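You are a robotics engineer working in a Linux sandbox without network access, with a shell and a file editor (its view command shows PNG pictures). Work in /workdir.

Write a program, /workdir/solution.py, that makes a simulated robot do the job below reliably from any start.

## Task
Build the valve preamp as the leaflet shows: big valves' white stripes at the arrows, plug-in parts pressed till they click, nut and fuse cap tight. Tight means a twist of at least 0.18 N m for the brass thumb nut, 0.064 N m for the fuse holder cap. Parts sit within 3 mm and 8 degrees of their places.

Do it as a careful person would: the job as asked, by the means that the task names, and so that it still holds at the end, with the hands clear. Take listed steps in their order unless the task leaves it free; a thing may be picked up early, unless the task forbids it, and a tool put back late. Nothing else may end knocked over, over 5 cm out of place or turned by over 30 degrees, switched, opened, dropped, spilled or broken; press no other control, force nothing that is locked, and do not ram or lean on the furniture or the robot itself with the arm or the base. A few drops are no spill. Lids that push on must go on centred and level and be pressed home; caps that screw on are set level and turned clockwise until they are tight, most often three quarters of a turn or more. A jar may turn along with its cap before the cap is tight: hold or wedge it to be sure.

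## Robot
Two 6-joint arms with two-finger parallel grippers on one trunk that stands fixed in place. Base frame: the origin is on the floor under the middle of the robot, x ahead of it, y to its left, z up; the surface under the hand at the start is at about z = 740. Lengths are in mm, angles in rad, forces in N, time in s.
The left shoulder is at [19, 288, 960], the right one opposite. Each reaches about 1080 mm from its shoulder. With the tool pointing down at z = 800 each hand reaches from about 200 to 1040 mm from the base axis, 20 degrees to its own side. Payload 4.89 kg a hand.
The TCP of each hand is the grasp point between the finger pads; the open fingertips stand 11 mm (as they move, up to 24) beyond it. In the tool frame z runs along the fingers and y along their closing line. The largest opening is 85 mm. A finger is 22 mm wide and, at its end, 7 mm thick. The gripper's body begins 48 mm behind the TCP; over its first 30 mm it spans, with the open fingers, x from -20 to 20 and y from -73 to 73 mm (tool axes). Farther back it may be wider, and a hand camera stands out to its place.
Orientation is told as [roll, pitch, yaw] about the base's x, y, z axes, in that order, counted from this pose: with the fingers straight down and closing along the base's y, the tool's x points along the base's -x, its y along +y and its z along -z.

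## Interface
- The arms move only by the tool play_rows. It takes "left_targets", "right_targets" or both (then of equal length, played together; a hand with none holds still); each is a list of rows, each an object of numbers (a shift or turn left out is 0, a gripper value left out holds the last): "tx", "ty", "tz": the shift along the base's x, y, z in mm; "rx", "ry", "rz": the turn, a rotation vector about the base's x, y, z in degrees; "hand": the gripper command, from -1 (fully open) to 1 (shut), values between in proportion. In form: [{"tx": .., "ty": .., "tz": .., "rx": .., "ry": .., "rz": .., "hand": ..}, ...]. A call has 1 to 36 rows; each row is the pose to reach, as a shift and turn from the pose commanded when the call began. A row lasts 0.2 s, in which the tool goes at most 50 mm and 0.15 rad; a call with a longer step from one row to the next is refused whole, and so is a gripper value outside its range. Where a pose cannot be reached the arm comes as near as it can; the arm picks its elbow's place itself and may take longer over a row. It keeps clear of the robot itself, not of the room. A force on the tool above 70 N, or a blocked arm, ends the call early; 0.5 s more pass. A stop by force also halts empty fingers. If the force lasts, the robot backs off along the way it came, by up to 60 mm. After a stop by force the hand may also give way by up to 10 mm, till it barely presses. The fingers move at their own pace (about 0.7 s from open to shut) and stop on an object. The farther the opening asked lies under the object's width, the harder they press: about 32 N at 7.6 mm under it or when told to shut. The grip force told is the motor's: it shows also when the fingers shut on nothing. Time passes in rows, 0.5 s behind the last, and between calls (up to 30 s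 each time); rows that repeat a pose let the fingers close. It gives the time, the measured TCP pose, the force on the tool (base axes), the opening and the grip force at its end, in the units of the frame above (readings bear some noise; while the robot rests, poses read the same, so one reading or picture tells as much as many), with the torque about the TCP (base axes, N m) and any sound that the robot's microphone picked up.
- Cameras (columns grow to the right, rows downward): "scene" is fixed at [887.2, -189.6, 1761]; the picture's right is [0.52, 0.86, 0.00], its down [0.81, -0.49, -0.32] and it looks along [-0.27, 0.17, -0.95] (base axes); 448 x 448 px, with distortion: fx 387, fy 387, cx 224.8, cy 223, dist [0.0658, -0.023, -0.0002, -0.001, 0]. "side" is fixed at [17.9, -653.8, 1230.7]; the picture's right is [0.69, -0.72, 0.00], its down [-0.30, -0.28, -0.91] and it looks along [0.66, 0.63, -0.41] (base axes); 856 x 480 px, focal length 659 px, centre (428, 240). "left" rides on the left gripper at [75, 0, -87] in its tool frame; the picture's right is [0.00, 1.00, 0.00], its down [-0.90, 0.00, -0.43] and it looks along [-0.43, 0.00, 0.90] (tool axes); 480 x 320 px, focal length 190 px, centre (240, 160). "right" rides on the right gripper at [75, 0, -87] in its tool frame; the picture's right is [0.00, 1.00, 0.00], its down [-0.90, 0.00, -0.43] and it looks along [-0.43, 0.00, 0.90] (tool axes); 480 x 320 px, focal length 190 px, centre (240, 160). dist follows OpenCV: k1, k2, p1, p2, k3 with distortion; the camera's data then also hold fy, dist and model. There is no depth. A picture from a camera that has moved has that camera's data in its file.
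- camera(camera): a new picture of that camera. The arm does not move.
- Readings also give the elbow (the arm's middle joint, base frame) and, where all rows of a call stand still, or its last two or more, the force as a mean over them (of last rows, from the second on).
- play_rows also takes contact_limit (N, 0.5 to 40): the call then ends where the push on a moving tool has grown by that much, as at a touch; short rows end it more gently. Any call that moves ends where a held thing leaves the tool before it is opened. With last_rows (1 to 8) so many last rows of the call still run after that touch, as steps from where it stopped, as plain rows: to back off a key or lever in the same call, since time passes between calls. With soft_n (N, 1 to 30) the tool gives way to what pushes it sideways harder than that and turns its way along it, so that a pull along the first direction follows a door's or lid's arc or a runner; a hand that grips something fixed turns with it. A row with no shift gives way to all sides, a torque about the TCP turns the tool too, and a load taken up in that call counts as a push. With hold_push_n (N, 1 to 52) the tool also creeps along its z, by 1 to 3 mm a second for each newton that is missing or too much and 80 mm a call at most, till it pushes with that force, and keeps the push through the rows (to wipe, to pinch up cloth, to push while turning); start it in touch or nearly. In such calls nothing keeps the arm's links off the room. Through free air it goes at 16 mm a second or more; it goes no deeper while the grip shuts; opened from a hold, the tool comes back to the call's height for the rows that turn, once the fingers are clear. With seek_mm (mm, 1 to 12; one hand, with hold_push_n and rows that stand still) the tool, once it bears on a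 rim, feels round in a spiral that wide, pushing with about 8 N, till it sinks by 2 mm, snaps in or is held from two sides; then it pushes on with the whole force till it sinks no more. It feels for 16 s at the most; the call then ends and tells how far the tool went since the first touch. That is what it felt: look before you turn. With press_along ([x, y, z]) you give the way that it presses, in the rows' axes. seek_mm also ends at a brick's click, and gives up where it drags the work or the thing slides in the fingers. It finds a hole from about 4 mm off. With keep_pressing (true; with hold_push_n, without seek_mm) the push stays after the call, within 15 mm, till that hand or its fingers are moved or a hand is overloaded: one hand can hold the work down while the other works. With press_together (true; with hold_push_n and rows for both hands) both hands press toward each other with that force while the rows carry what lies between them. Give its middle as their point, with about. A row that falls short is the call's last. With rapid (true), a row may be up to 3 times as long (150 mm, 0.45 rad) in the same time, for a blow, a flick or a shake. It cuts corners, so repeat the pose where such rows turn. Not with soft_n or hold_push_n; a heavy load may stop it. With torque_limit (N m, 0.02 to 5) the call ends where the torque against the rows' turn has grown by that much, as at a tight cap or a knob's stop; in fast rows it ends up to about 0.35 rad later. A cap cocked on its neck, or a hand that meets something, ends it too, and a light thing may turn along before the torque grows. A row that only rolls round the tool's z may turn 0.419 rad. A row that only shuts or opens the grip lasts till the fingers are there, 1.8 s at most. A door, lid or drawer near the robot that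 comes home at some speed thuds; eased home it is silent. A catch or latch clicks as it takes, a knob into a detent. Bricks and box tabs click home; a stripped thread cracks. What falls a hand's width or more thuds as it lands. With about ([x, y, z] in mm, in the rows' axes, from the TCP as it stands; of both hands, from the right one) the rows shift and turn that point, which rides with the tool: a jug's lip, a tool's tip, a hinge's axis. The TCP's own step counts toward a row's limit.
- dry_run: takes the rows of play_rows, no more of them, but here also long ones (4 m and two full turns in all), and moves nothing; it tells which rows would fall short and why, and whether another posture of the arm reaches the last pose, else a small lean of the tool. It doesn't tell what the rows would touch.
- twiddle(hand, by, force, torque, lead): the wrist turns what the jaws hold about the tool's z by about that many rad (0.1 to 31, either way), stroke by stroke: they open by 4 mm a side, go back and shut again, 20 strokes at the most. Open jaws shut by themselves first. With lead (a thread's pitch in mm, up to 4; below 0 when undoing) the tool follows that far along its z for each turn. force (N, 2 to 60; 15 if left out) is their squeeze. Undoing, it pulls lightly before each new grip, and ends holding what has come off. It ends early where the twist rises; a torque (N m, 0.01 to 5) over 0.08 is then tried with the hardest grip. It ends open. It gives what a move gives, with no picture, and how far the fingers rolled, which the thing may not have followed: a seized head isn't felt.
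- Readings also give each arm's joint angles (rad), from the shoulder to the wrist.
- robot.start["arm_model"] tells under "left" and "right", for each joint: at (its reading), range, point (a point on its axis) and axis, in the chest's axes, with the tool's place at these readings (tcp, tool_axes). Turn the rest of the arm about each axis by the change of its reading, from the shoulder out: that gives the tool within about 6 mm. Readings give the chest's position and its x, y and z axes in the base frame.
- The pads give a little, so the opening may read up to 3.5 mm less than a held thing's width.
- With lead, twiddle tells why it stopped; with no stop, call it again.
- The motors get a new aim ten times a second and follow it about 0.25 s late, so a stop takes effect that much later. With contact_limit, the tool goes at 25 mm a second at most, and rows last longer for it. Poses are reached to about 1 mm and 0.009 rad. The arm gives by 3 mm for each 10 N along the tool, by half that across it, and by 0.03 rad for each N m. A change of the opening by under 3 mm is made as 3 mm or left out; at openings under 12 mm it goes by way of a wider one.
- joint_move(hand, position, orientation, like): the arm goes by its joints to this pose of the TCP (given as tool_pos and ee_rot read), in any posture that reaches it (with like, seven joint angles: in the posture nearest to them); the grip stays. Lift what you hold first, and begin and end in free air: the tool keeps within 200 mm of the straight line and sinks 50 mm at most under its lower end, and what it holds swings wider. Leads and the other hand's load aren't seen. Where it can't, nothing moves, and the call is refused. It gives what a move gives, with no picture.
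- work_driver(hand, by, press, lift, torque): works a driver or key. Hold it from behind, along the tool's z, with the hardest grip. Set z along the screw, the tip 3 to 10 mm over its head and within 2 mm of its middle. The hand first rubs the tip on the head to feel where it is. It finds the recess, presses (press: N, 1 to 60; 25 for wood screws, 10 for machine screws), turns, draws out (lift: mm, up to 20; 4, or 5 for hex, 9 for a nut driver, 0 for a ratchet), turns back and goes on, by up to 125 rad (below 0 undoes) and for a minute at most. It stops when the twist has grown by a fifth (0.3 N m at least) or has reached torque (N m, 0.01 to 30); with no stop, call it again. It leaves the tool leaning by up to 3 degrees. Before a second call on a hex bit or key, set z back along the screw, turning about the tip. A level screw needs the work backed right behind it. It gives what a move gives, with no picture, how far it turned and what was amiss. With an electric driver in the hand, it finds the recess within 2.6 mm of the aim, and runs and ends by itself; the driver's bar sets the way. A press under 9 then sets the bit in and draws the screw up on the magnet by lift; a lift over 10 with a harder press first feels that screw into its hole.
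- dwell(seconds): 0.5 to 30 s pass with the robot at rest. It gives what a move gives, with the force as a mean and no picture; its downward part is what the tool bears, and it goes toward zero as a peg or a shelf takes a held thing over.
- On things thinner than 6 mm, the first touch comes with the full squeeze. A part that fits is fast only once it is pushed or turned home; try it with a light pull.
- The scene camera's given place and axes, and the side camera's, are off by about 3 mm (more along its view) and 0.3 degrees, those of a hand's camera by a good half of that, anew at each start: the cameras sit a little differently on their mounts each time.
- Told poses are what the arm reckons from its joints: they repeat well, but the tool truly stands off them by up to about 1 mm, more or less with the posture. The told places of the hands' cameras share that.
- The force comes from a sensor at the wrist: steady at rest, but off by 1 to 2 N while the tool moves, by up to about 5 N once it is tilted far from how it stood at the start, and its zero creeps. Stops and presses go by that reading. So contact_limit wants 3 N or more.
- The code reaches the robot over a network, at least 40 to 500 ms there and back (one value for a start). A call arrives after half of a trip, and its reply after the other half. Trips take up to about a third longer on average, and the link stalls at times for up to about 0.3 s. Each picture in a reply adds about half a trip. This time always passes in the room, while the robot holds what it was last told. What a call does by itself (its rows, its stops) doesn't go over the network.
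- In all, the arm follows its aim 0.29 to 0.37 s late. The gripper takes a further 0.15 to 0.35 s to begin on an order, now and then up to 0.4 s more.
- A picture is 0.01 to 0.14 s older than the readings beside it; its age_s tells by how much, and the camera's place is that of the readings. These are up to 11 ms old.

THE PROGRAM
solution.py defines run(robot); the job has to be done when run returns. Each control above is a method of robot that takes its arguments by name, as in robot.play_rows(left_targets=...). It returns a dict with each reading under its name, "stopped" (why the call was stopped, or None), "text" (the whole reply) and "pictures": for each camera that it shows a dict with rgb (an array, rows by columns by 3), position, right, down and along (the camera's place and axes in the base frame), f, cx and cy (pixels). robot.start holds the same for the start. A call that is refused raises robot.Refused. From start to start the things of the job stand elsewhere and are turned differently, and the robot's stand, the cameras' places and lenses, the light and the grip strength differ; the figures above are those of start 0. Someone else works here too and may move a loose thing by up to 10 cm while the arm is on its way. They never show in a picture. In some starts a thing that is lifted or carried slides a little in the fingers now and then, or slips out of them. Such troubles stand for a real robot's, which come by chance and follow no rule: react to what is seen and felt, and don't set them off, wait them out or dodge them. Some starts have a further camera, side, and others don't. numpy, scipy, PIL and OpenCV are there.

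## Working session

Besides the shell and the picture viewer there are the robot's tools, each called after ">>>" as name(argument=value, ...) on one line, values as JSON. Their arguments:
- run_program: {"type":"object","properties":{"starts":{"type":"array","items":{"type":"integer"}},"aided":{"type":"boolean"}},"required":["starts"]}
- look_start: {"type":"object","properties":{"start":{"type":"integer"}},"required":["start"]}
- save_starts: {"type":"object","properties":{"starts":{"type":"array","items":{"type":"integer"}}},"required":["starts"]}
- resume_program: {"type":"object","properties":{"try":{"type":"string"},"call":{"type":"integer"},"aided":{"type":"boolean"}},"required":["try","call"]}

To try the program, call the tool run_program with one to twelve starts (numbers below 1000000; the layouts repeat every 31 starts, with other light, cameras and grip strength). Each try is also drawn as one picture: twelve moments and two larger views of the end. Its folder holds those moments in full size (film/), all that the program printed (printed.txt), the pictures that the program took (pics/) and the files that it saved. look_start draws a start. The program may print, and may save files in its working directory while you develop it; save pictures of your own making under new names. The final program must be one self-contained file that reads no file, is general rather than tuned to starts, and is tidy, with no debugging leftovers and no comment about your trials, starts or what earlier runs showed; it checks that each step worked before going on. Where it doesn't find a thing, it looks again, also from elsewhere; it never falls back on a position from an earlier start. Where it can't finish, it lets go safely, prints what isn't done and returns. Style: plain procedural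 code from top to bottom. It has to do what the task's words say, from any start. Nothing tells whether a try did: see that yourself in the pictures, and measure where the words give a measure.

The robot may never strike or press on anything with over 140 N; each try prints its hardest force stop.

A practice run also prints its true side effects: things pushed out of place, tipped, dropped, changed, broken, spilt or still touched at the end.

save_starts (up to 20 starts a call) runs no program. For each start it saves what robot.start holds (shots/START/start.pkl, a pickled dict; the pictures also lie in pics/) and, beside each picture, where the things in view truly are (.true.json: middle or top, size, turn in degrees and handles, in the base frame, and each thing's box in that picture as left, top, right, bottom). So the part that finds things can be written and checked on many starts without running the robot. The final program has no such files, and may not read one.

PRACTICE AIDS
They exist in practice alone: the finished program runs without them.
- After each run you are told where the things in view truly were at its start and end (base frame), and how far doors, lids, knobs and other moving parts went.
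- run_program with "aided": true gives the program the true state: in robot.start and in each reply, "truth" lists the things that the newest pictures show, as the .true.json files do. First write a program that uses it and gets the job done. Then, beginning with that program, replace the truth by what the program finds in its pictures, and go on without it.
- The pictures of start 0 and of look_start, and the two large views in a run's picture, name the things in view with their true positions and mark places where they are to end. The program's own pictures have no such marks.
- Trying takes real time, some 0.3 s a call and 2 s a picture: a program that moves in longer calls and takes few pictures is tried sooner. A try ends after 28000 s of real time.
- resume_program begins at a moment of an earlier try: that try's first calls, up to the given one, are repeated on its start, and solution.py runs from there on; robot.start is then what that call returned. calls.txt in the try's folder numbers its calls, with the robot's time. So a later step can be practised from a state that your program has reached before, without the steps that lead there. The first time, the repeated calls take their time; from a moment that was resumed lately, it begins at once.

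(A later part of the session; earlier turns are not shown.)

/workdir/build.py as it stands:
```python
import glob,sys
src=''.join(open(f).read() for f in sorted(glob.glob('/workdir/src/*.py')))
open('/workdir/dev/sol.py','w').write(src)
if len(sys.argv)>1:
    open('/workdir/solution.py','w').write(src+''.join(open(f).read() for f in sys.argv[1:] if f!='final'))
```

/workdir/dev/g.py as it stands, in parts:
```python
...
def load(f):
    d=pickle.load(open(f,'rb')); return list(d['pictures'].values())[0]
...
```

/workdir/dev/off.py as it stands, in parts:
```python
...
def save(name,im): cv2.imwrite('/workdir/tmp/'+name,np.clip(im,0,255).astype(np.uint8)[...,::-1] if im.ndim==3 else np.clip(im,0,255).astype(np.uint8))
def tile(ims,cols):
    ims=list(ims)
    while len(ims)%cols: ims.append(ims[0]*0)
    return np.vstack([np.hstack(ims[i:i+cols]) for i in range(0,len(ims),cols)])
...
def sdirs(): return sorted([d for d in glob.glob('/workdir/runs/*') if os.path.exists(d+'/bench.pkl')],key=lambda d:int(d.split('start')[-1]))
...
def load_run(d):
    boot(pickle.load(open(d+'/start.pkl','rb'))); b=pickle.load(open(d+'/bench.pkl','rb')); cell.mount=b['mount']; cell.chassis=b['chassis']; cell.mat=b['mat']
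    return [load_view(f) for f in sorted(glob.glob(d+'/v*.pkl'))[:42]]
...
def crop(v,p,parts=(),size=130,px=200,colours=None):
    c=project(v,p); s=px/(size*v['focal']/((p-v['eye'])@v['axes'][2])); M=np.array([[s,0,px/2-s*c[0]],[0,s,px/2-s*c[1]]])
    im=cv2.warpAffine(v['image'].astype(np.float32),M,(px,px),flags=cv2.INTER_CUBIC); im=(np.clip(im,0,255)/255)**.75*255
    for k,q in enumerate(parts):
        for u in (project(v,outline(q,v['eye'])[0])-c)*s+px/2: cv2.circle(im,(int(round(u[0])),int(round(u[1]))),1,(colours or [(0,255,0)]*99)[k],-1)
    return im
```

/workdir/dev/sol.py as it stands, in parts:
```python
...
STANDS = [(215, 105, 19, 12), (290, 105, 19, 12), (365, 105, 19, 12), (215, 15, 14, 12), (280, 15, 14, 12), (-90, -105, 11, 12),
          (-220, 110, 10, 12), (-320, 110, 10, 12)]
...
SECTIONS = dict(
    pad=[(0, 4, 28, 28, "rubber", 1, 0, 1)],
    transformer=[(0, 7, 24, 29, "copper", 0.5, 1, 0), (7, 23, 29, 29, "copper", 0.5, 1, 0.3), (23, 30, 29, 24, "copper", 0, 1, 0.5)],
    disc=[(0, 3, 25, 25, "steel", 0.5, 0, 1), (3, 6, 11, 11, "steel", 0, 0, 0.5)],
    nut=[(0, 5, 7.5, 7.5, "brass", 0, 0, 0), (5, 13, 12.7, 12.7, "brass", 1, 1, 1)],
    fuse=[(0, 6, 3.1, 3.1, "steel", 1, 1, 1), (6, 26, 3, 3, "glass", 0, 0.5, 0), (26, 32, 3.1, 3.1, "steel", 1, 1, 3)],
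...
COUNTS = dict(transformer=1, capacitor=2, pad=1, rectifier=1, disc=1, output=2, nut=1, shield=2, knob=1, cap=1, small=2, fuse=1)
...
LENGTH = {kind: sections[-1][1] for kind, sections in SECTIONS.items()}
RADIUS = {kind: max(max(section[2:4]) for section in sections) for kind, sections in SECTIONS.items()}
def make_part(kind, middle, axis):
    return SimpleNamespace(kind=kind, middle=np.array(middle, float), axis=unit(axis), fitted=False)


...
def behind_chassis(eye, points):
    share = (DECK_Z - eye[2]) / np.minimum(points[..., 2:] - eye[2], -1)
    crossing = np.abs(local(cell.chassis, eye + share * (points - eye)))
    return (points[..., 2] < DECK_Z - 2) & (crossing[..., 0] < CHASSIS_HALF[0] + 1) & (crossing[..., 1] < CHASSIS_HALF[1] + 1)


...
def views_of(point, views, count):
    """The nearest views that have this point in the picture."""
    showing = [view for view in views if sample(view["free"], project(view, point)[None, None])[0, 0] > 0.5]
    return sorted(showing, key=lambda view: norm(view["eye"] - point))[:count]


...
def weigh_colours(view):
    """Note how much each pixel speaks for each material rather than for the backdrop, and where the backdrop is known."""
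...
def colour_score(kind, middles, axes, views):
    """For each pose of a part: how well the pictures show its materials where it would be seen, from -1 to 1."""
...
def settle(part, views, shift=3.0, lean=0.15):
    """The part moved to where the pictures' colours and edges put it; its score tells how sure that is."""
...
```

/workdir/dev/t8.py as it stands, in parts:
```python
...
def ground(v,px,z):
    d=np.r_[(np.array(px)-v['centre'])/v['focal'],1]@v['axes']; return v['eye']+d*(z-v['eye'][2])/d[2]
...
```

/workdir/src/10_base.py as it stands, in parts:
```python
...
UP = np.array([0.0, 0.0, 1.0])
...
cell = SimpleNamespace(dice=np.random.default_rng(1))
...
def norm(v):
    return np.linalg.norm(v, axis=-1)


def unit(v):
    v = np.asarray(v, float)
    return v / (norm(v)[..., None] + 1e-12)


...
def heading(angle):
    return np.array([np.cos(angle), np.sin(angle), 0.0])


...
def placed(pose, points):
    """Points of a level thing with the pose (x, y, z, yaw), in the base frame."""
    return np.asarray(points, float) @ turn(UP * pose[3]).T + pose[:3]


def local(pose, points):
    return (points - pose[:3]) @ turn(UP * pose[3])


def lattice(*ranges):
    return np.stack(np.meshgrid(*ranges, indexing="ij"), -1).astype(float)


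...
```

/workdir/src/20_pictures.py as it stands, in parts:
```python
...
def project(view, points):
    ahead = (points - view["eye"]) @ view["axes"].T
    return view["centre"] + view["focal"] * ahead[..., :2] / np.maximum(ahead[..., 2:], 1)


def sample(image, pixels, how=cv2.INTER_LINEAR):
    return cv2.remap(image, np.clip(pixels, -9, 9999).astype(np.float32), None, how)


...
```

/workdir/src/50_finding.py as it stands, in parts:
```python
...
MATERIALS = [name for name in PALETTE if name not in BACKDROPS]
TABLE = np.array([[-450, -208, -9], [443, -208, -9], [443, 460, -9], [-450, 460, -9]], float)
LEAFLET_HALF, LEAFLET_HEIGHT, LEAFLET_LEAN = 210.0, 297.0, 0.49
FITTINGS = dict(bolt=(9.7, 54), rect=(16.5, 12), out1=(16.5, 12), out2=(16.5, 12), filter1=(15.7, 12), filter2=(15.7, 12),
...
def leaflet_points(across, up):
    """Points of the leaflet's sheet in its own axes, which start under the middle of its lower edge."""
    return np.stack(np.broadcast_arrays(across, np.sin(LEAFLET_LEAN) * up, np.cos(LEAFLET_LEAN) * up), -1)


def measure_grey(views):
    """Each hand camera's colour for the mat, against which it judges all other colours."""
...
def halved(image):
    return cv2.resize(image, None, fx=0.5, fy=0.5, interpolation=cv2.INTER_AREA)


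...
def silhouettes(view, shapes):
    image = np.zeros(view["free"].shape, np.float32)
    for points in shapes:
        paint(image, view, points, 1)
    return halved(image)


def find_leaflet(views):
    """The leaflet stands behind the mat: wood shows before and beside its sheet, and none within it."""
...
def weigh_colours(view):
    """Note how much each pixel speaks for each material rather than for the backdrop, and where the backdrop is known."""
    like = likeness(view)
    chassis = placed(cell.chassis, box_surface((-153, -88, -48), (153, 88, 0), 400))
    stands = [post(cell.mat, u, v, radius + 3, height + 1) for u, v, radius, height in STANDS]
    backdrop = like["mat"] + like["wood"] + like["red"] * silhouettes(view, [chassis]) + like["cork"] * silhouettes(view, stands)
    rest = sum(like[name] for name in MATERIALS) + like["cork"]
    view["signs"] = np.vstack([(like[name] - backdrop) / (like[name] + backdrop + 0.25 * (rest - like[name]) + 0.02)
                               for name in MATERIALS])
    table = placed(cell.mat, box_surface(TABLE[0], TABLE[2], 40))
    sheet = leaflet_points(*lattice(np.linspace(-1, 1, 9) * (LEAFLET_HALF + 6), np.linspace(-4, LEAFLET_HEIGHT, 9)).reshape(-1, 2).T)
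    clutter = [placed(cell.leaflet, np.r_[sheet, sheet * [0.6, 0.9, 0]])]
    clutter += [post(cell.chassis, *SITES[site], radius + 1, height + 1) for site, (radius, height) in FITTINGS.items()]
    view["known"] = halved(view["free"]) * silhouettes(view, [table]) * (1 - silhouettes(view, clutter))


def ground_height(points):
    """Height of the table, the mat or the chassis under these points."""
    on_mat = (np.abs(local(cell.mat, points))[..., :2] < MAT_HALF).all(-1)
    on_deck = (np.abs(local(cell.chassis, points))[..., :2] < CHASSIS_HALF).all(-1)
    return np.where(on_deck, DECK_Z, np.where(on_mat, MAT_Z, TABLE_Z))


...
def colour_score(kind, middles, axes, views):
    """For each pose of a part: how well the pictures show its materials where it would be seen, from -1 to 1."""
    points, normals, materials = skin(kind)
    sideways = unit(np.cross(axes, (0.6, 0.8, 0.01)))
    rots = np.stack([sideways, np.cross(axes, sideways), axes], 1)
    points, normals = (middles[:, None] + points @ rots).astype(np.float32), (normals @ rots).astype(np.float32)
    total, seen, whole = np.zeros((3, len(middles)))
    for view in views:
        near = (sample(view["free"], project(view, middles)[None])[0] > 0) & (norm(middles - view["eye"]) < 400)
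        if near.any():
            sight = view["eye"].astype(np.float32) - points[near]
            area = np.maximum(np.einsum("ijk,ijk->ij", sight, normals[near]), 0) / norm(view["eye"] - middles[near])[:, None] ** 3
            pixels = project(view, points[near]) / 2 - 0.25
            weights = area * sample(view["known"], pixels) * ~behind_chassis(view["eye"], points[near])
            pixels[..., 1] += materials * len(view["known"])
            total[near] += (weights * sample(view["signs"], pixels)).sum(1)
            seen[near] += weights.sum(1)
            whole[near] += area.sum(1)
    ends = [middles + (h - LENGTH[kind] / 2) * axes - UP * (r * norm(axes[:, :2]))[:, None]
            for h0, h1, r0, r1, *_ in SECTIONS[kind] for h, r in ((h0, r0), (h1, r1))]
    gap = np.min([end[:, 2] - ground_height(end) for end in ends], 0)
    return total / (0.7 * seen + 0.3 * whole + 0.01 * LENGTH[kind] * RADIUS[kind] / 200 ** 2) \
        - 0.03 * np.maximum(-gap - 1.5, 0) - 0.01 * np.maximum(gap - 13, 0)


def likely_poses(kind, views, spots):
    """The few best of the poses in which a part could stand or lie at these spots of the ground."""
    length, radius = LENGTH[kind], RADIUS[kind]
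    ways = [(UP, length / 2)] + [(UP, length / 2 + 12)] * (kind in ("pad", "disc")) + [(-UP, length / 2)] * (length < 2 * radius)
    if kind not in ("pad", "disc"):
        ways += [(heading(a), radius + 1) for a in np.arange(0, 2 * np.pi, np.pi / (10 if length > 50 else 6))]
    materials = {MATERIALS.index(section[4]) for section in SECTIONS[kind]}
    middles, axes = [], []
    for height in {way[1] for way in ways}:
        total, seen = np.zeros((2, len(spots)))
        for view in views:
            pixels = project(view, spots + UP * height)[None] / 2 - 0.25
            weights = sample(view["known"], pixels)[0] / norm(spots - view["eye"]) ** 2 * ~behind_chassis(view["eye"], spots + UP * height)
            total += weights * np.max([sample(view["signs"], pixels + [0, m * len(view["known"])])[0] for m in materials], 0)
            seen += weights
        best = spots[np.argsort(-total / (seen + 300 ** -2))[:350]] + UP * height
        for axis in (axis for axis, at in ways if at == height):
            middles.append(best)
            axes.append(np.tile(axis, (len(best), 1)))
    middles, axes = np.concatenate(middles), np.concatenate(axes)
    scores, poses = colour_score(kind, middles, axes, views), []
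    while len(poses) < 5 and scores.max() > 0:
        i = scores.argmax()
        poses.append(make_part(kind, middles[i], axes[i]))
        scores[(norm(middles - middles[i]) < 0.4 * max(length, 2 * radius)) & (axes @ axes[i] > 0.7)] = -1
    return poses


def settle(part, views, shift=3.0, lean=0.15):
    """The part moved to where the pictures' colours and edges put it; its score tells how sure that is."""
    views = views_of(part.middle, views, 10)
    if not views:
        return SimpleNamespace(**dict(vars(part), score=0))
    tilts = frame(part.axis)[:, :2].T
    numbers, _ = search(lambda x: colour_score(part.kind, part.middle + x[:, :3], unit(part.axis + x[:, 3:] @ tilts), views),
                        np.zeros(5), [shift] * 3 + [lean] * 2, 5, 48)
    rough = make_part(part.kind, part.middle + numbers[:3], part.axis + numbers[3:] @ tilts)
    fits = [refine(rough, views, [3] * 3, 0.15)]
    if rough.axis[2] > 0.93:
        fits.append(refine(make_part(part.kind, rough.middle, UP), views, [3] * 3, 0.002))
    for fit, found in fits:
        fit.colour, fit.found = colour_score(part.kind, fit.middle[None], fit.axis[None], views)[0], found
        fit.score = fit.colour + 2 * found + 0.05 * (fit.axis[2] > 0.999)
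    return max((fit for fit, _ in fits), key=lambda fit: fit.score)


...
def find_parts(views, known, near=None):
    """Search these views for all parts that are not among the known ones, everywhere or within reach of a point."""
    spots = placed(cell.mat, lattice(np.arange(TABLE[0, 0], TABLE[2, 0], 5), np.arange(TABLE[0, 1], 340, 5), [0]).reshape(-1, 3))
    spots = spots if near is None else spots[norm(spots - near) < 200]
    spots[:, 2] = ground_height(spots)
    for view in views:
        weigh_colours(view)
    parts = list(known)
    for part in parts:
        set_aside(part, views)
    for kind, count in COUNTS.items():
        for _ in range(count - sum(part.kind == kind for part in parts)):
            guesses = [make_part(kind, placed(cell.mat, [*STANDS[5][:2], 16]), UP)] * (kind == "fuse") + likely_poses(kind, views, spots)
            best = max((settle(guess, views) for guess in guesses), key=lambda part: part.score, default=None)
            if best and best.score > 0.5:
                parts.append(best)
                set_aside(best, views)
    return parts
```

View /workdir/tmp/z.png

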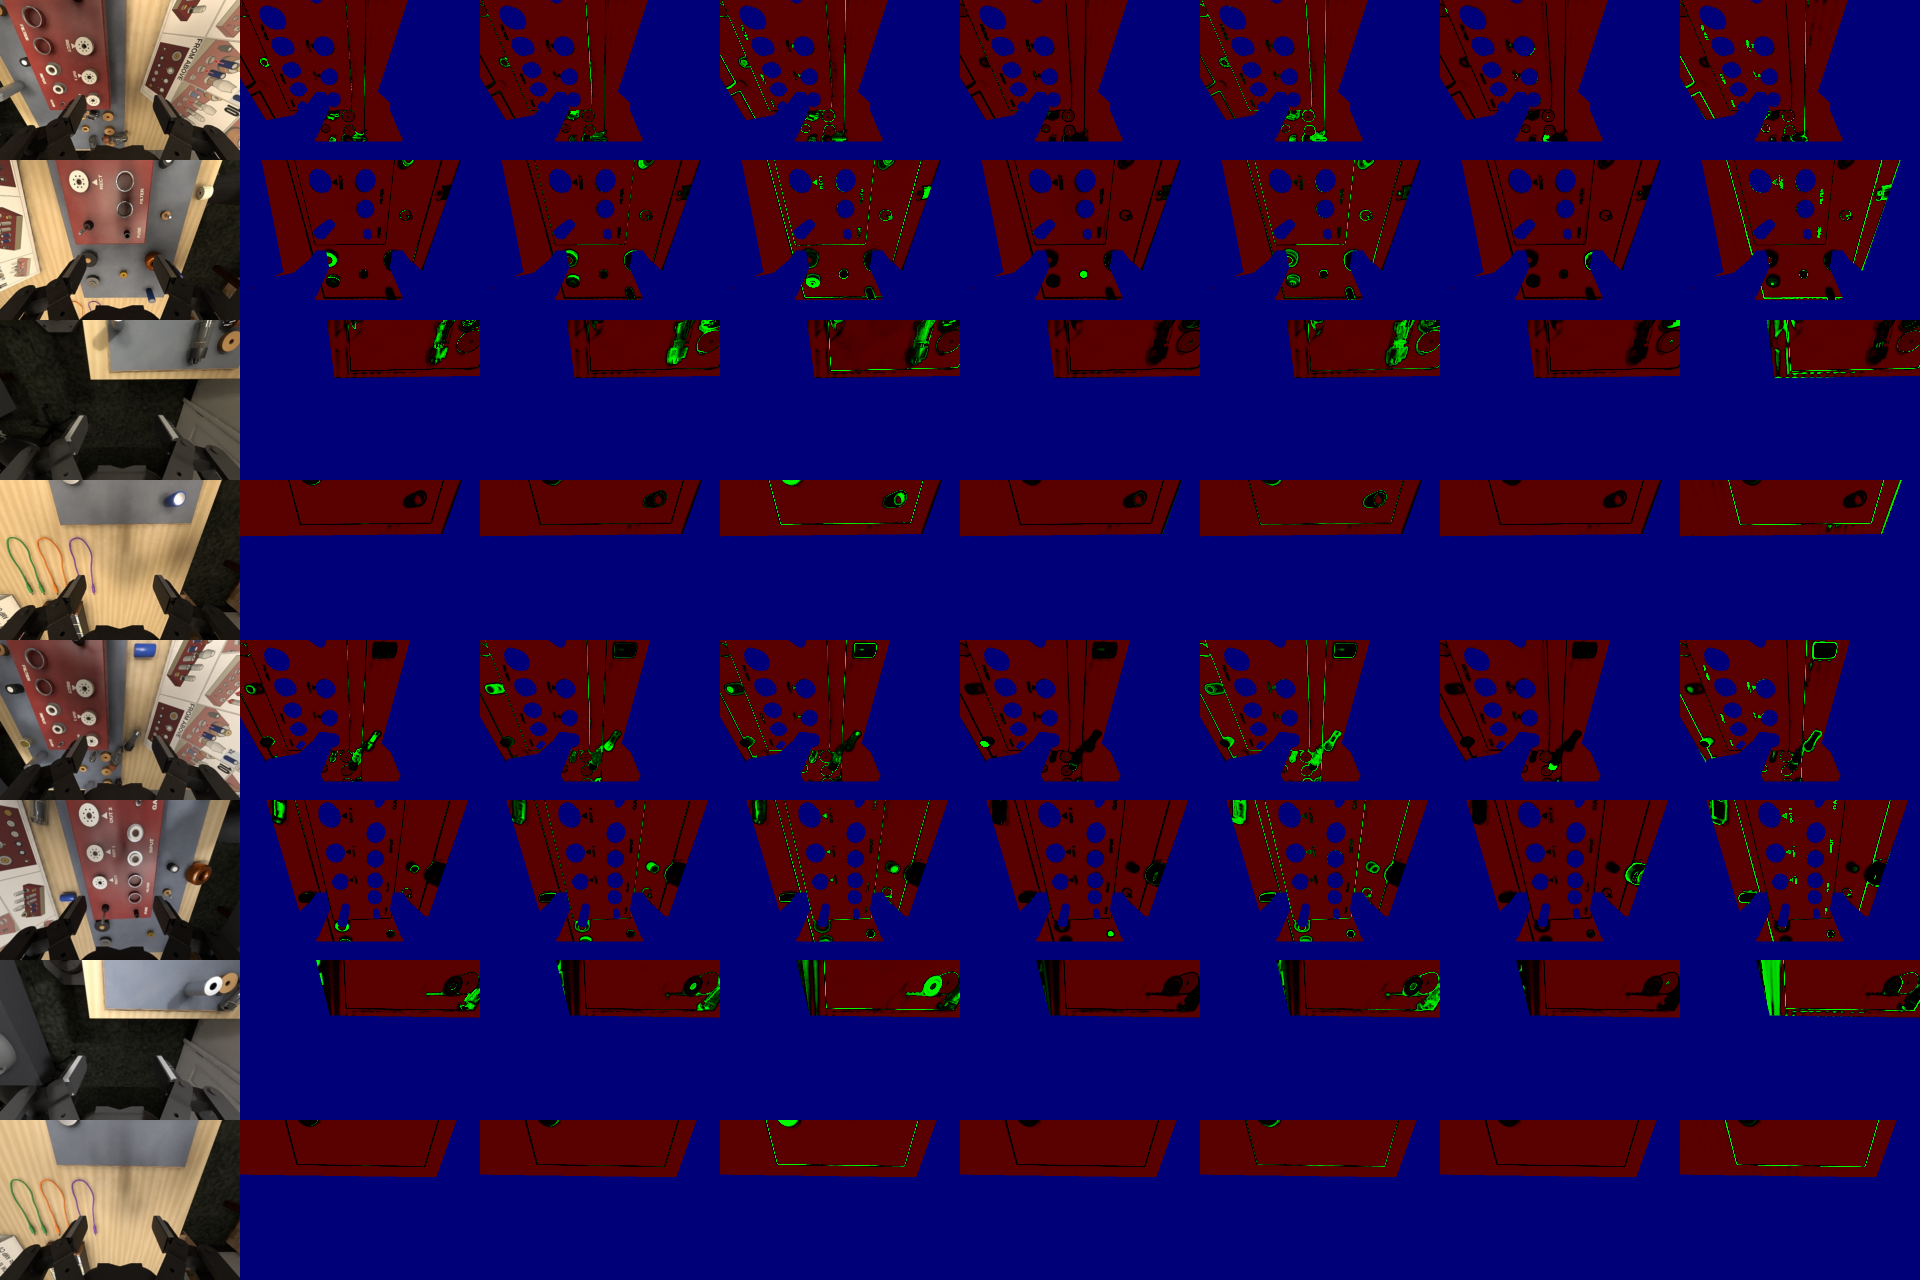

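```bash
cd /workdir; sed -i 's/LEAFLET_HALF, LEAFLET_HEIGHT, LEAFLET_LEAN = 210.0, 297.0, 0.49/LEAFLET_HALF, LEAFLET_HEIGHT, LEAFLET_LEAN = 210.0, 302.0, np.pi \/ 6/; s/np.cos(LEAFLET_LEAN) \* up), -1)/5 + np.cos(LEAFLET_LEAN) * up), -1)/' src/50_finding.py
cd dev; cat > det.py <<'E'
from off import *
np.set_printoptions(precision=2,suppress=True,linewidth=170)
for d in sdirs():
    if len(sys.argv)>1 and d[-2:] not in sys.argv[1:]: continue
    V=load_run(d); measure_grey(V); find_leaflet(V); t=time.time(); P=find_parts(V,[]); t=time.time()-t
    G=pickle.load(open(d+'/gt.pkl','rb')); txt=''
    for p in P:
        g=min([g for g in G if g.kind==p.kind],key=lambda g:norm(g.middle-p.middle),default=None)
        p.err=None if g is None else (norm(g.middle-p.middle),np.degrees(np.arccos(min(1,g.axis@p.axis))))
        if g is None: txt+=' [%s %s tilt %.0f c%.2f f%.2f]'%(p.kind,local(cell.mat,p.middle).round(),np.degrees(np.arccos(p.axis[2])),p.colour,p.found)
        elif p.err[0]>3 or p.err[1]>6: txt+=' BAD %s(%.0fmm,%.0fdeg,t%d c%.2f f%.2f)'%(p.kind,*p.err,g.tilt,p.colour,p.found)
    print(d[-2:],len(P),'%.0fs'%t,txt,flush=True); pickle.dump((P,cell.leaflet,cell.grey),open(d+'/det.pkl','wb'))
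E
export OMP_NUM_THREADS=1 OPENBLAS_NUM_THREADS=1; (python3 det.py 62 63 64 65 66 67 68 69 > ../tmp/a.txt 2>&1 &  sleep 2; python3 det.py 70 71 72 75 77 80 81 85 > ../tmp/b.txt 2>&1; wait); cat ../tmp/a.txt ../tmp/b.txt
```

```text
62 16 19s  BAD pad(1mm,179deg,t0 c0.86 f0.69) BAD shield(431mm,0deg,t0 c0.30 f0.12) BAD shield(607mm,92deg,t0 c0.19 f0.16) [knob [ -39. -185.    6.] tilt 85 c0.64 f0.41] BAD small(3mm,3deg,t90 c0.26 f0.29)
63 15 17s  BAD pad(1mm,178deg,t0 c0.83 f0.61) BAD rectifier(4mm,6deg,t77 c0.46 f0.32) BAD disc(3mm,178deg,t0 c0.92 f0.61) BAD nut(2mm,110deg,t0 c0.60 f0.28) BAD shield(594mm,0deg,t0 c0.35 f0.08) [knob [328.   5.   9.] tilt 0 c0.78 f0.53]
64 16 17s  BAD transformer(1mm,175deg,t0 c0.58 f0.49) BAD pad(1mm,179deg,t0 c0.87 f0.71) BAD nut(331mm,96deg,t0 c0.70 f0.25) BAD shield(611mm,84deg,t0 c0.56 f0.14) BAD shield(276mm,87deg,t0 c0.25 f0.14) [knob [ 292. -201.   15.] tilt 48 c0.34 f0.23] BAD small(4mm,0deg,t0 c0.36 f0.27) BAD small(4mm,8deg,t90 c0.23 f0.31) BAD fuse(492mm,0deg,t0 c0.51 f0.12)
65 16 17s  BAD transformer(1mm,179deg,t18 c0.79 f0.43) BAD pad(1mm,179deg,t0 c0.88 f0.70) BAD nut(238mm,100deg,t0 c0.81 f0.24) BAD shield(494mm,12deg,t90 c0.41 f0.16) BAD shield(1mm,180deg,t90 c0.31 f0.43) [knob [249. 290.  15.] tilt 80 c0.33 f0.16]
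66 16 17s  BAD pad(1mm,179deg,t0 c0.86 f0.68) BAD disc(4mm,177deg,t0 c0.85 f0.59) BAD nut(4mm,115deg,t0 c0.55 f0.29) BAD shield(640mm,89deg,t0 c0.43 f0.14) BAD shield(350mm,0deg,t0 c0.30 f0.10) [knob [ 155. -143.    8.] tilt 0 c0.66 f0.56]
67 16 17s  BAD pad(1mm,179deg,t0 c0.82 f0.59) BAD disc(3mm,178deg,t0 c0.96 f0.57) BAD shield(470mm,5deg,t90 c0.64 f0.12) [knob [ 65. 172.   6.] tilt 108 c0.52 f0.24]
68 16 20s  BAD transformer(1mm,179deg,t0 c0.73 f0.47) BAD pad(1mm,179deg,t0 c0.79 f0.62) BAD disc(4mm,178deg,t0 c0.92 f0.56) BAD nut(1mm,9deg,t0 c0.77 f0.55) BAD shield(668mm,86deg,t0 c0.35 f0.20) BAD shield(661mm,21deg,t0 c0.28 f0.14) [knob [ 390. -104.    8.] tilt 0 c0.67 f0.48]
69 15 17s  BAD pad(1mm,179deg,t0 c0.87 f0.60) BAD rectifier(3mm,0deg,t84 c0.30 f0.39) BAD shield(566mm,0deg,t0 c0.43 f0.12) [knob [ 77. 163.   8.] tilt 0 c0.67 f0.52] BAD cap(2mm,176deg,t88 c0.34 f0.38) BAD fuse(524mm,0deg,t0 c0.26 f0.10)
70 16 17s  BAD transformer(2mm,176deg,t0 c0.77 f0.46) BAD capacitor(2mm,178deg,t90 c0.68 f0.52) BAD pad(1mm,179deg,t0 c0.82 f0.61) BAD disc(4mm,178deg,t0 c0.89 f0.63) BAD nut(451mm,126deg,t0 c0.66 f0.41) BAD shield(675mm,94deg,t0 c0.29 f0.15) [knob [-369.  -79.    3.] tilt 0 c0.25 f0.37]
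71 16 17s  BAD transformer(1mm,179deg,t0 c0.75 f0.41) BAD pad(1mm,179deg,t0 c0.83 f0.61) BAD disc(3mm,178deg,t0 c0.88 f0.58) BAD shield(555mm,92deg,t0 c0.47 f0.16) BAD shield(523mm,0deg,t0 c0.29 f0.11) [knob [ 104. -148.    8.] tilt 0 c0.76 f0.54]
72 15 17s  BAD transformer(1mm,178deg,t18 c0.78 f0.38) BAD pad(1mm,179deg,t0 c0.88 f0.68) BAD nut(6mm,95deg,t0 c0.87 f0.23) BAD shield(390mm,18deg,t0 c0.33 f0.10) [knob [ 220. -131.    8.] tilt 2 c0.77 f0.62]
75 15 17s  BAD transformer(2mm,179deg,t0 c0.77 f0.50) BAD pad(1mm,179deg,t0 c0.87 f0.70) BAD shield(602mm,0deg,t0 c0.24 f0.12) [knob [-120. -174.    6.] tilt 26 c0.80 f0.54]
77 15 16s  BAD pad(1mm,179deg,t0 c0.87 f0.66) BAD disc(4mm,178deg,t0 c0.85 f0.61) BAD shield(680mm,101deg,t0 c0.54 f0.11) [knob [-205. -100.    9.] tilt 0 c0.72 f0.56]
80 16 15s  BAD transformer(3mm,96deg,t15 c0.54 f0.20) BAD pad(1mm,179deg,t0 c0.84 f0.65) BAD disc(4mm,178deg,t0 c0.95 f0.56) BAD output(3mm,5deg,t91 c0.37 f0.32) BAD nut(3mm,90deg,t0 c0.57 f0.26) BAD shield(499mm,93deg,t0 c0.68 f0.09) BAD shield(117mm,92deg,t0 c0.58 f0.15) [knob [436.  13.  10.] tilt 105 c0.54 f0.11] BAD fuse(7mm,25deg,t0 c0.22 f0.32)
81 16 16s  BAD transformer(1mm,179deg,t0 c0.72 f0.43) BAD pad(1mm,179deg,t0 c0.87 f0.63) BAD disc(4mm,178deg,t0 c0.95 f0.55) BAD shield(603mm,107deg,t90 c0.29 f0.14) [knob [-220.   32.    9.] tilt 0 c0.71 f0.55] BAD small(370mm,113deg,t90 c0.34 f0.14) BAD fuse(446mm,88deg,t0 c0.56 f0.23)
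85 16 19s  BAD transformer(1mm,175deg,t0 c0.59 f0.44) BAD pad(1mm,179deg,t0 c0.78 f0.55) BAD disc(4mm,179deg,t0 c0.96 f0.54) BAD nut(3mm,90deg,t0 c0.72 f0.23) BAD shield(546mm,13deg,t0 c0.41 f0.13) BAD shield(567mm,93deg,t0 c0.23 f0.14) [knob [-135.  152.    9.] tilt 0 c0.64 f0.42] BAD fuse(2mm,7deg,t0 c-0.04 f0.33)
```

```bash
cd /workdir/dev; cat > t10.py <<'E'
from off import *
np.set_printoptions(precision=2,suppress=True,linewidth=170)
ims=[]
for d in sdirs():
    if d[-2:] not in sys.argv[1].split(','): continue
    V=load_run(d); P,cell.leaflet,cell.grey=pickle.load(open(d+'/det.pkl','rb')); G=pickle.load(open(d+'/gt.pkl','rb'))
    for v in V: weigh_colours(v)
    for p in G+[p for p in P if p.err is None or p.err[0]>8]:
        if p.kind in sys.argv[2].split(','):
            W=views_of(p.middle,V,10); q=settle(p,V); print(d[-2:],p.kind,'gt' if hasattr(p,'tilt') else 'det',local(cell.mat,p.middle).round(),p.axis,colour_score(p.kind,p.middle[None],p.axis[None],W),'->',q.middle-p.middle,round(q.colour,2),round(q.found,2))
            size=max(LENGTH[p.kind],2*RADIUS[p.kind])*1.25+10
            ims+=[crop(v,p.middle,[p]*(i%2),size,160) for i,v in enumerate((W*6)[:6])]
save('z.png',tile(ims,12))
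E
python3 t10.py 62,64,80 shield,nut,knob
```

```text
62 nut gt [-285.    1.    6.] [0. 0. 1.] [0.7] -> [ 0.29  0.68 -0.05] 0.71 0.69
62 shield gt [  92. -147.   31.] [0. 0. 1.] [-0.12] -> [-1.   -0.5   0.14] -0.11 0.54
62 shield gt [ 324. -139.   31.] [0. 0. 1.] [-0.02] -> [-0.75 -0.46  0.44] 0.0 0.56
62 shield det [131. 282.  30.] [ 0. -0.  1.] [0.3] -> [ 4.36  1.22 -0.87] 0.37 0.1
62 shield det [-264.  344.    9.] [ 0.99 -0.14 -0.03] [0.19] -> [13.27 -2.27  4.69] 0.23 0.14
62 knob det [ -39. -185.    6.] [-0.99 -0.11  0.09] [0.62] -> [-0.98  0.26 -0.22] 0.62 0.37
64 nut gt [-357.  -31.    6.] [0. 0. 1.] [0.57] -> [-0.8  -0.84 -0.14] 0.58 0.69
64 shield gt [335. 117.  31.] [0. 0. 1.] [0.24] -> [ 0.59 -0.31  0.26] 0.25 0.48
64 shield gt [ 154. -134.   31.] [0. 0. 1.] [-0.04] -> [-7.17  3.52  2.27] 0.08 0.27
64 nut det [ -51. -154.   20.] [ 0.34 -0.93 -0.11] [0.7] -> [-0.48  0.32 -0.06] 0.72 0.23
64 shield det [-247.  326.    9.] [ 0.74 -0.66  0.11] [0.56] -> [-0.34 -0.87 -1.19] 0.59 0.14
64 shield det [153. 323.   7.] [ 0.69 -0.72  0.06] [0.25] -> [-0.02  0.05  0.  ] 0.25 0.14
64 knob det [ 292. -201.   15.] [-0.52  0.53  0.67] [0.34] -> [1.21 0.93 0.23] 0.34 0.23
80 nut gt [-384.  -59.    6.] [0. 0. 1.] [0.51] -> [-0.43 -0.02  0.18] 0.52 0.71
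80 shield gt [  40. -107.   31.] [0. 0. 1.] [-0.09] -> [-0.2  -0.23  0.4 ] -0.09 0.45
80 shield gt [362. -87.  31.] [0. 0. 1.] [-0.17] -> [-0.47  0.2   0.54] -0.16 0.41
80 shield det [-169.  346.    4.] [-1.   -0.03 -0.05] [0.68] -> [-0.1   0.11  0.33] 0.67 0.1
80 shield det [ 397. -195.    2.] [-0.02  1.   -0.04] [0.58] -> [ 0.64 -0.03  1.78] 0.66 0.14
80 knob det [436.  13.  10.] [-0.03 -0.96 -0.26] [0.54] -> [ 0.03 -0.79  0.6 ] 0.53 0.09
```

View /workdir/tmp/z.png

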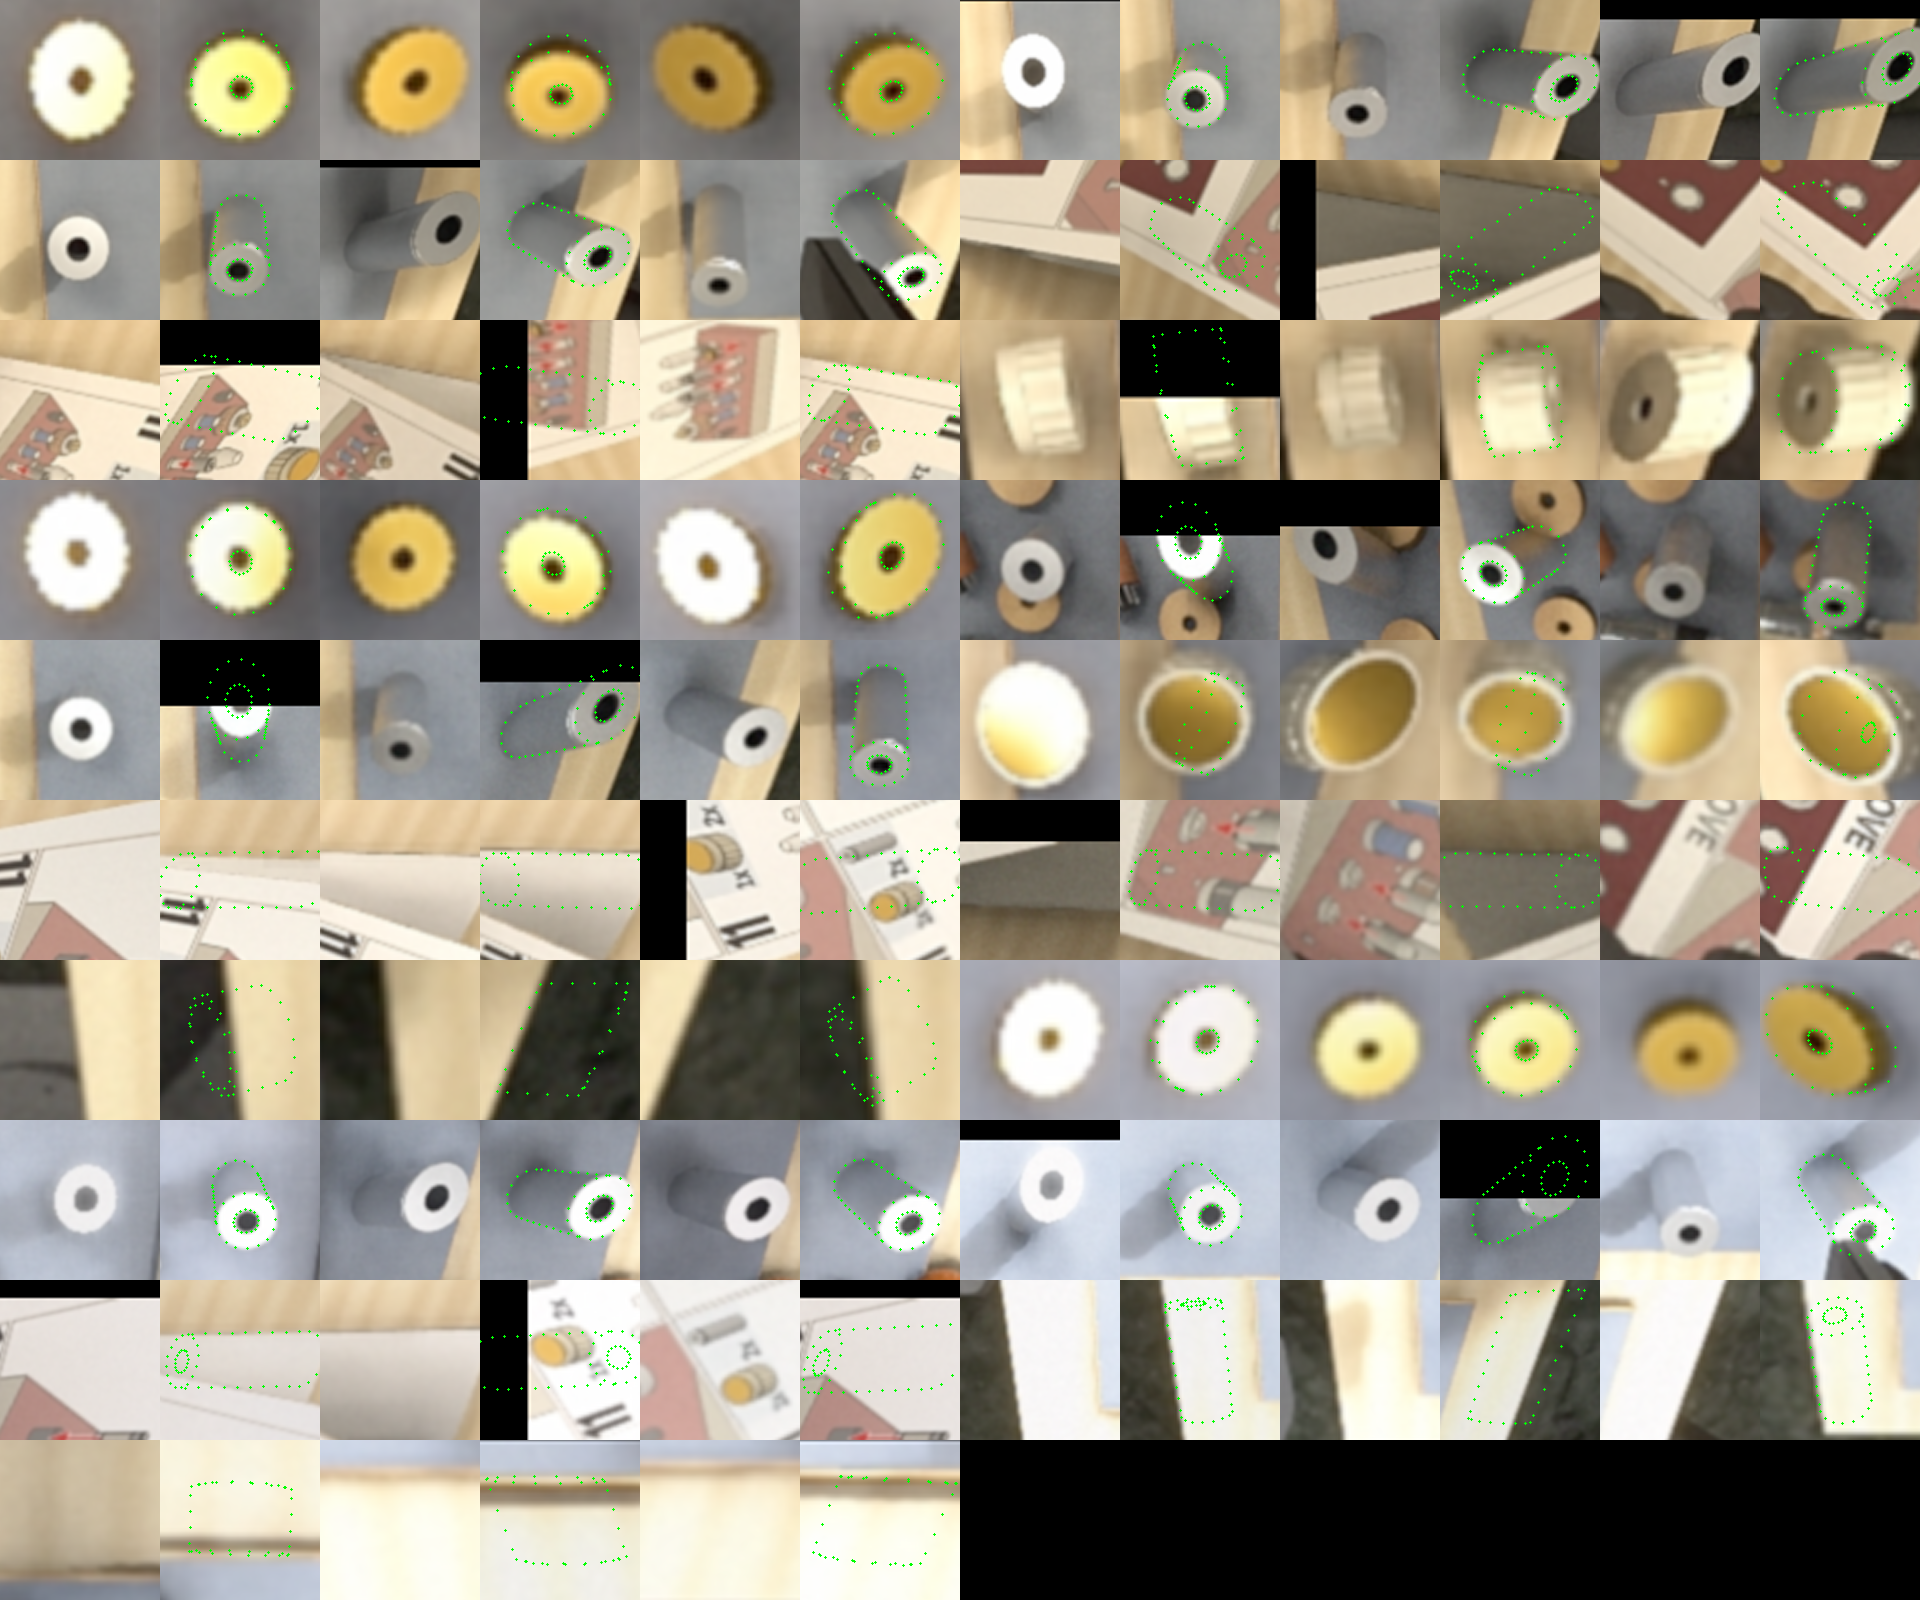

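```bash
cd /workdir; python3 - <<'E'
s=open('src/50_finding.py').read()
s=s.replace('np.r_[sheet, sheet * [0.6, 0.9, 0]]','np.r_[sheet, sheet * [1, 1.2, 0]]')
s=s.replace('''    view["known"] = halved(view["free"]) * silhouettes(view, [table]) * (1 - silhouettes(view, clutter))
''','''    brightest = halved(view["image"]).max(2)
    glare = brightest > max(215, 0.96 * brightest.max())
    view["known"] = halved(view["free"]) * silhouettes(view, [table]) * (1 - silhouettes(view, clutter)) * np.where(glare, 0.15, 1).astype(np.float32)
''')
s=s.replace('''    total, seen, whole = np.zeros((3, len(middles)))
''','''    # Steel that does not face upward only mirrors the ground.
    normals[:, materials == STEEL] *= np.clip(unit(normals[:, materials == STEEL])[..., 2:], 0.1, 1)
    total, seen, whole = np.zeros((3, len(middles)))
''')
s=s.replace('''TABLE = np''','''STEEL = MATERIALS.index("steel")
TABLE = np''')
s=s.replace("0.01 * LENGTH[kind] * RADIUS[kind] / 200 ** 2)","0.2 * RADIUS[kind] ** 2 / 200 ** 2)")
a=s.index('def likely_poses'); b=s.index('def settle')
s=s[:a]+'''def likely_poses(kind, views, spots, axes, height):
    """The few best poses of a part with one of these axes, its middle at this height over the spots of a grid."""
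    materials = {MATERIALS.index(section[4]) for section in SECTIONS[kind]}
    probes = spots + UP * (height + (LENGTH[kind] / 2 - 1) * axes[0][2])
    total, seen = np.zeros((2,) + spots.shape[:2])
    for view in views:
        pixels = project(view, probes) / 2 - 0.25
        weights = sample(view["known"], pixels) / norm(probes - view["eye"]) ** 2 * ~behind_chassis(view["eye"], probes)
        total += weights * np.max([sample(view["signs"], pixels + [0, m * len(view["known"])]) for m in materials], 0)
        seen += weights
    promise = cv2.GaussianBlur(total / (seen + 250 ** -2), (0, 0), RADIUS[kind] / 10)
    best = spots.reshape(-1, 3)[np.argsort(-promise.ravel())[:300 if len(axes) > 1 else 1500]] + UP * height
    middles, axes = np.repeat(best, len(axes), 0), np.tile(axes, (len(best), 1))
    scores, poses = colour_score(kind, middles, axes, views), []
    while len(poses) < 4 and scores.max() > 0.05:
        i = scores.argmax()
        poses.append(make_part(kind, middles[i], axes[i]))
        scores[(norm(middles - middles[i]) < max(0.4 * LENGTH[kind], RADIUS[kind])) & (axes @ axes[i] > 0.7)] = -1
    return poses


def guesses_for(kind, views, spots):
    """Where a part might stand, lie or sit on its stand."""
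    guesses = likely_poses(kind, views, spots, [UP], LENGTH[kind] / 2)
    if kind in PEGS:
        guesses.append(make_part(kind, placed(cell.mat, PEGS[kind]), UP))
    if LENGTH[kind] > RADIUS[kind] * 1.1:
        ways = [heading(a) for a in np.arange(0, 2 * np.pi, np.pi / (10 if LENGTH[kind] > 50 else 6))]
        guesses += likely_poses(kind, views, spots, ways, RADIUS[kind] + 1)
    return guesses


'''+s[b:]
s=s.replace('''    spots = placed(cell.mat, lattice(np.arange(TABLE[0, 0], TABLE[2, 0], 5), np.arange(TABLE[0, 1], 340, 5), [0]).reshape(-1, 3))
    spots = spots if near is None else spots[norm(spots - near) < 200]
    spots[:, 2] = ground_height(spots)
''','''    low, high = TABLE[0], TABLE[2]
    if near is not None:
        low, high = np.maximum(low, local(cell.mat, near) - 160), np.minimum(high, local(cell.mat, near) + 160)
    spots = placed(cell.mat, lattice(np.arange(low[0], high[0], 5), np.arange(low[1], high[1], 5), [0])[:, :, 0])
    spots[..., 2] = ground_height(spots)
''')
s=s.replace('''            guesses = [make_part(kind, placed(cell.mat, [*STANDS[5][:2], 16]), UP)] * (kind == "fuse") + likely_poses(kind, views, spots)
            best = max((settle(guess, views) for guess in guesses), key=lambda part: part.score, default=None)
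''','''            best = max((settle(guess, views) for guess in guesses_for(kind, views, spots)), key=lambda part: part.score, default=None)
''')
s=s.replace('''TABLE = np.array([[-450, -208, -9], [443, -208, -9], [443, 460, -9], [-450, 460, -9]], float)''','''TABLE = np.array([[-450, -208, -9], [443, -208, -9], [443, 380, -9], [-450, 380, -9]], float)
PEGS = dict(pad=(-220, 110, 14), disc=(-320, 110, 15), fuse=(-90, -105, 16))''')
s=s.replace("fit.score = fit.colour + 2 * found + 0.05 * (fit.axis[2] > 0.999)","fit.score = fit.colour + 3 * found + 0.08 * (fit.axis[2] > 0.999)")
open('src/50_finding.py','w').write(s)
E
cd dev; cat > detall.sh <<'E'
export OMP_NUM_THREADS=1 OPENBLAS_NUM_THREADS=1
L=($(ls -d ../runs/*/bench.pkl | sed 's/.*start\([0-9]*\).*/\1/' | sort -n)); n=$((${#L[@]}/2))
python3 det.py ${L[@]:0:$n} > ../tmp/a.txt 2>&1 &  sleep 2; python3 det.py ${L[@]:$n} > ../tmp/b.txt 2>&1; wait; cat ../tmp/a.txt ../tmp/b.txt
E
bash detall.sh
```

```text
62 16 18s  [knob [ -39. -185.    6.] tilt 84 c0.65 f0.39] BAD small(3mm,3deg,t90 c0.26 f0.29)
63 16 16s  BAD rectifier(4mm,6deg,t77 c0.45 f0.32) [knob [328.   5.   9.] tilt 0 c0.74 f0.53] BAD small(12mm,0deg,t0 c0.45 f0.26)
64 16 18s  [knob [ -49. -156.    9.] tilt 0 c0.69 f0.45] BAD small(3mm,6deg,t0 c0.42 f0.28) BAD small(4mm,11deg,t90 c0.17 f0.30)
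65 16 18s  [knob [-67. 159.   9.] tilt 0 c0.70 f0.56]
66 16 15s  BAD capacitor(1mm,177deg,t90 c0.84 f0.59) [knob [ 155. -143.    8.] tilt 1 c0.67 f0.56]
67 16 15s  [knob [ 65. 172.   7.] tilt 32 c0.76 f0.55]
68 16 17s  [knob [ 390. -104.    8.] tilt 0 c0.64 f0.48] BAD small(7mm,0deg,t0 c0.32 f0.24)
69 16 14s  BAD rectifier(3mm,0deg,t84 c0.30 f0.39) [knob [ 77. 163.   8.] tilt 2 c0.68 f0.52] BAD cap(2mm,175deg,t88 c0.33 f0.38) BAD fuse(4mm,11deg,t0 c0.02 f0.27)
70 16 18s  BAD capacitor(2mm,178deg,t90 c0.67 f0.52) [knob [ 14. 157.   9.] tilt 0 c0.66 f0.51]
71 15 16s  [knob [ 104. -148.    8.] tilt 0 c0.75 f0.54]
72 16 16s  [knob [ 220. -131.    8.] tilt 1 c0.74 f0.61]
75 16 16s  [knob [-120. -174.    6.] tilt 26 c0.79 f0.54]
77 16 17s  [knob [-205. -100.    9.] tilt 1 c0.72 f0.56]
80 16 20s  BAD transformer(1mm,7deg,t15 c0.65 f0.33) BAD output(3mm,5deg,t91 c0.37 f0.32) [knob [  91. -173.    7.] tilt 44 c0.54 f0.48] BAD fuse(2mm,6deg,t0 c0.13 f0.35)
81 16 19s  [knob [-220.   32.    9.] tilt 0 c0.69 f0.55]
85 16 16s  BAD output(3mm,7deg,t91 c0.48 f0.35) [knob [-135.  152.    9.] tilt 0 c0.65 f0.43]
```

```bash
cd /workdir/dev; cat > t10.py <<'E'
from off import *
np.set_printoptions(precision=2,suppress=True,linewidth=170)
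ims=[]
for arg in sys.argv[1:]:
    n,kinds=arg.split(':'); d=[d for d in sdirs() if d.endswith('start'+n)][0]
    V=load_run(d); P,cell.leaflet,cell.grey=pickle.load(open(d+'/det.pkl','rb')); G=pickle.load(open(d+'/gt.pkl','rb'))
    for v in V: weigh_colours(v)
    if len(P)<16: print(n,'missing',[k for k in COUNTS if sum(p.kind==k for p in P)<COUNTS[k]])
    for p in G:
        if p.kind in kinds.split(','):
            e=min([q for q in P if q.kind==p.kind],key=lambda q:norm(q.middle-p.middle),default=p)
            if e is not p and norm(e.middle-p.middle)<2.5 and e.axis@p.axis>.996 and p.tilt<40: continue
            W=views_of(p.middle,V,10); q=settle(p,V); print(n,p.kind,local(cell.mat,p.middle).round(),p.axis,colour_score(p.kind,p.middle[None],p.axis[None],W),round(p.found,2),'->',q.middle-p.middle,round(q.colour,2),round(q.found,2),'det',e.middle-p.middle)
            size=max(LENGTH[p.kind],2*RADIUS[p.kind])*1.25+10
            ims+=[crop(v,p.middle,[p,e]*(i%3==1),size,160,[(0,255,0),(255,0,0)]) for i,v in enumerate((W*6)[:12])]
save('z.png',tile(ims,12))
E
python3 t10.py 63:small 64:small 68:small 66:capacitor 70:capacitor 69:cap 71:fuse
```

```text
63 small [219.  66.  28.] [0. 0. 1.] [0.52] 0.3 -> [-0.21 -0.88 -2.58] 0.48 0.3 det [-0.17 -0.84 12.3 ]
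64 small [215.  14.  30.] [0. 0. 1.] [0.46] 0.28 -> [ 1.96  0.38 -3.88] 0.43 0.25 det [ 2.87 -0.94 -1.19]
64 small [261. -40.  10.] [-0.38  0.93 -0.03] [0.29] 0.34 -> [ 2.48 -3.16 -0.2 ] 0.28 0.32 det [ 1.64 -3.08 -1.79]
68 small [221. -33.  28.] [0. 0. 1.] [0.26] 0.34 -> [ 0.51 -0.68 -1.54] 0.24 0.34 det [ 0.65 -0.53  6.63]
66 capacitor [-94. 201.   3.] [1.   0.01 0.05] [0.83] 0.6 -> [ 0.59  0.43 -0.13] 0.84 0.59 det [-0.12  0.45 -0.45]
70 capacitor [-156. -202.    3.] [ 1.   -0.01 -0.03] [0.62] 0.53 -> [-0.57 -0.48  0.88] 0.64 0.53 det [-1.46 -0.4   1.12]
69 cap [  15. -192.    2.] [ 0.99 -0.01 -0.1 ] [0.27] 0.34 -> [-0.32 -1.65 -1.49] 0.22 0.35 det [-1.21 -1.91 -0.69]
71 missing ['rectifier']
```

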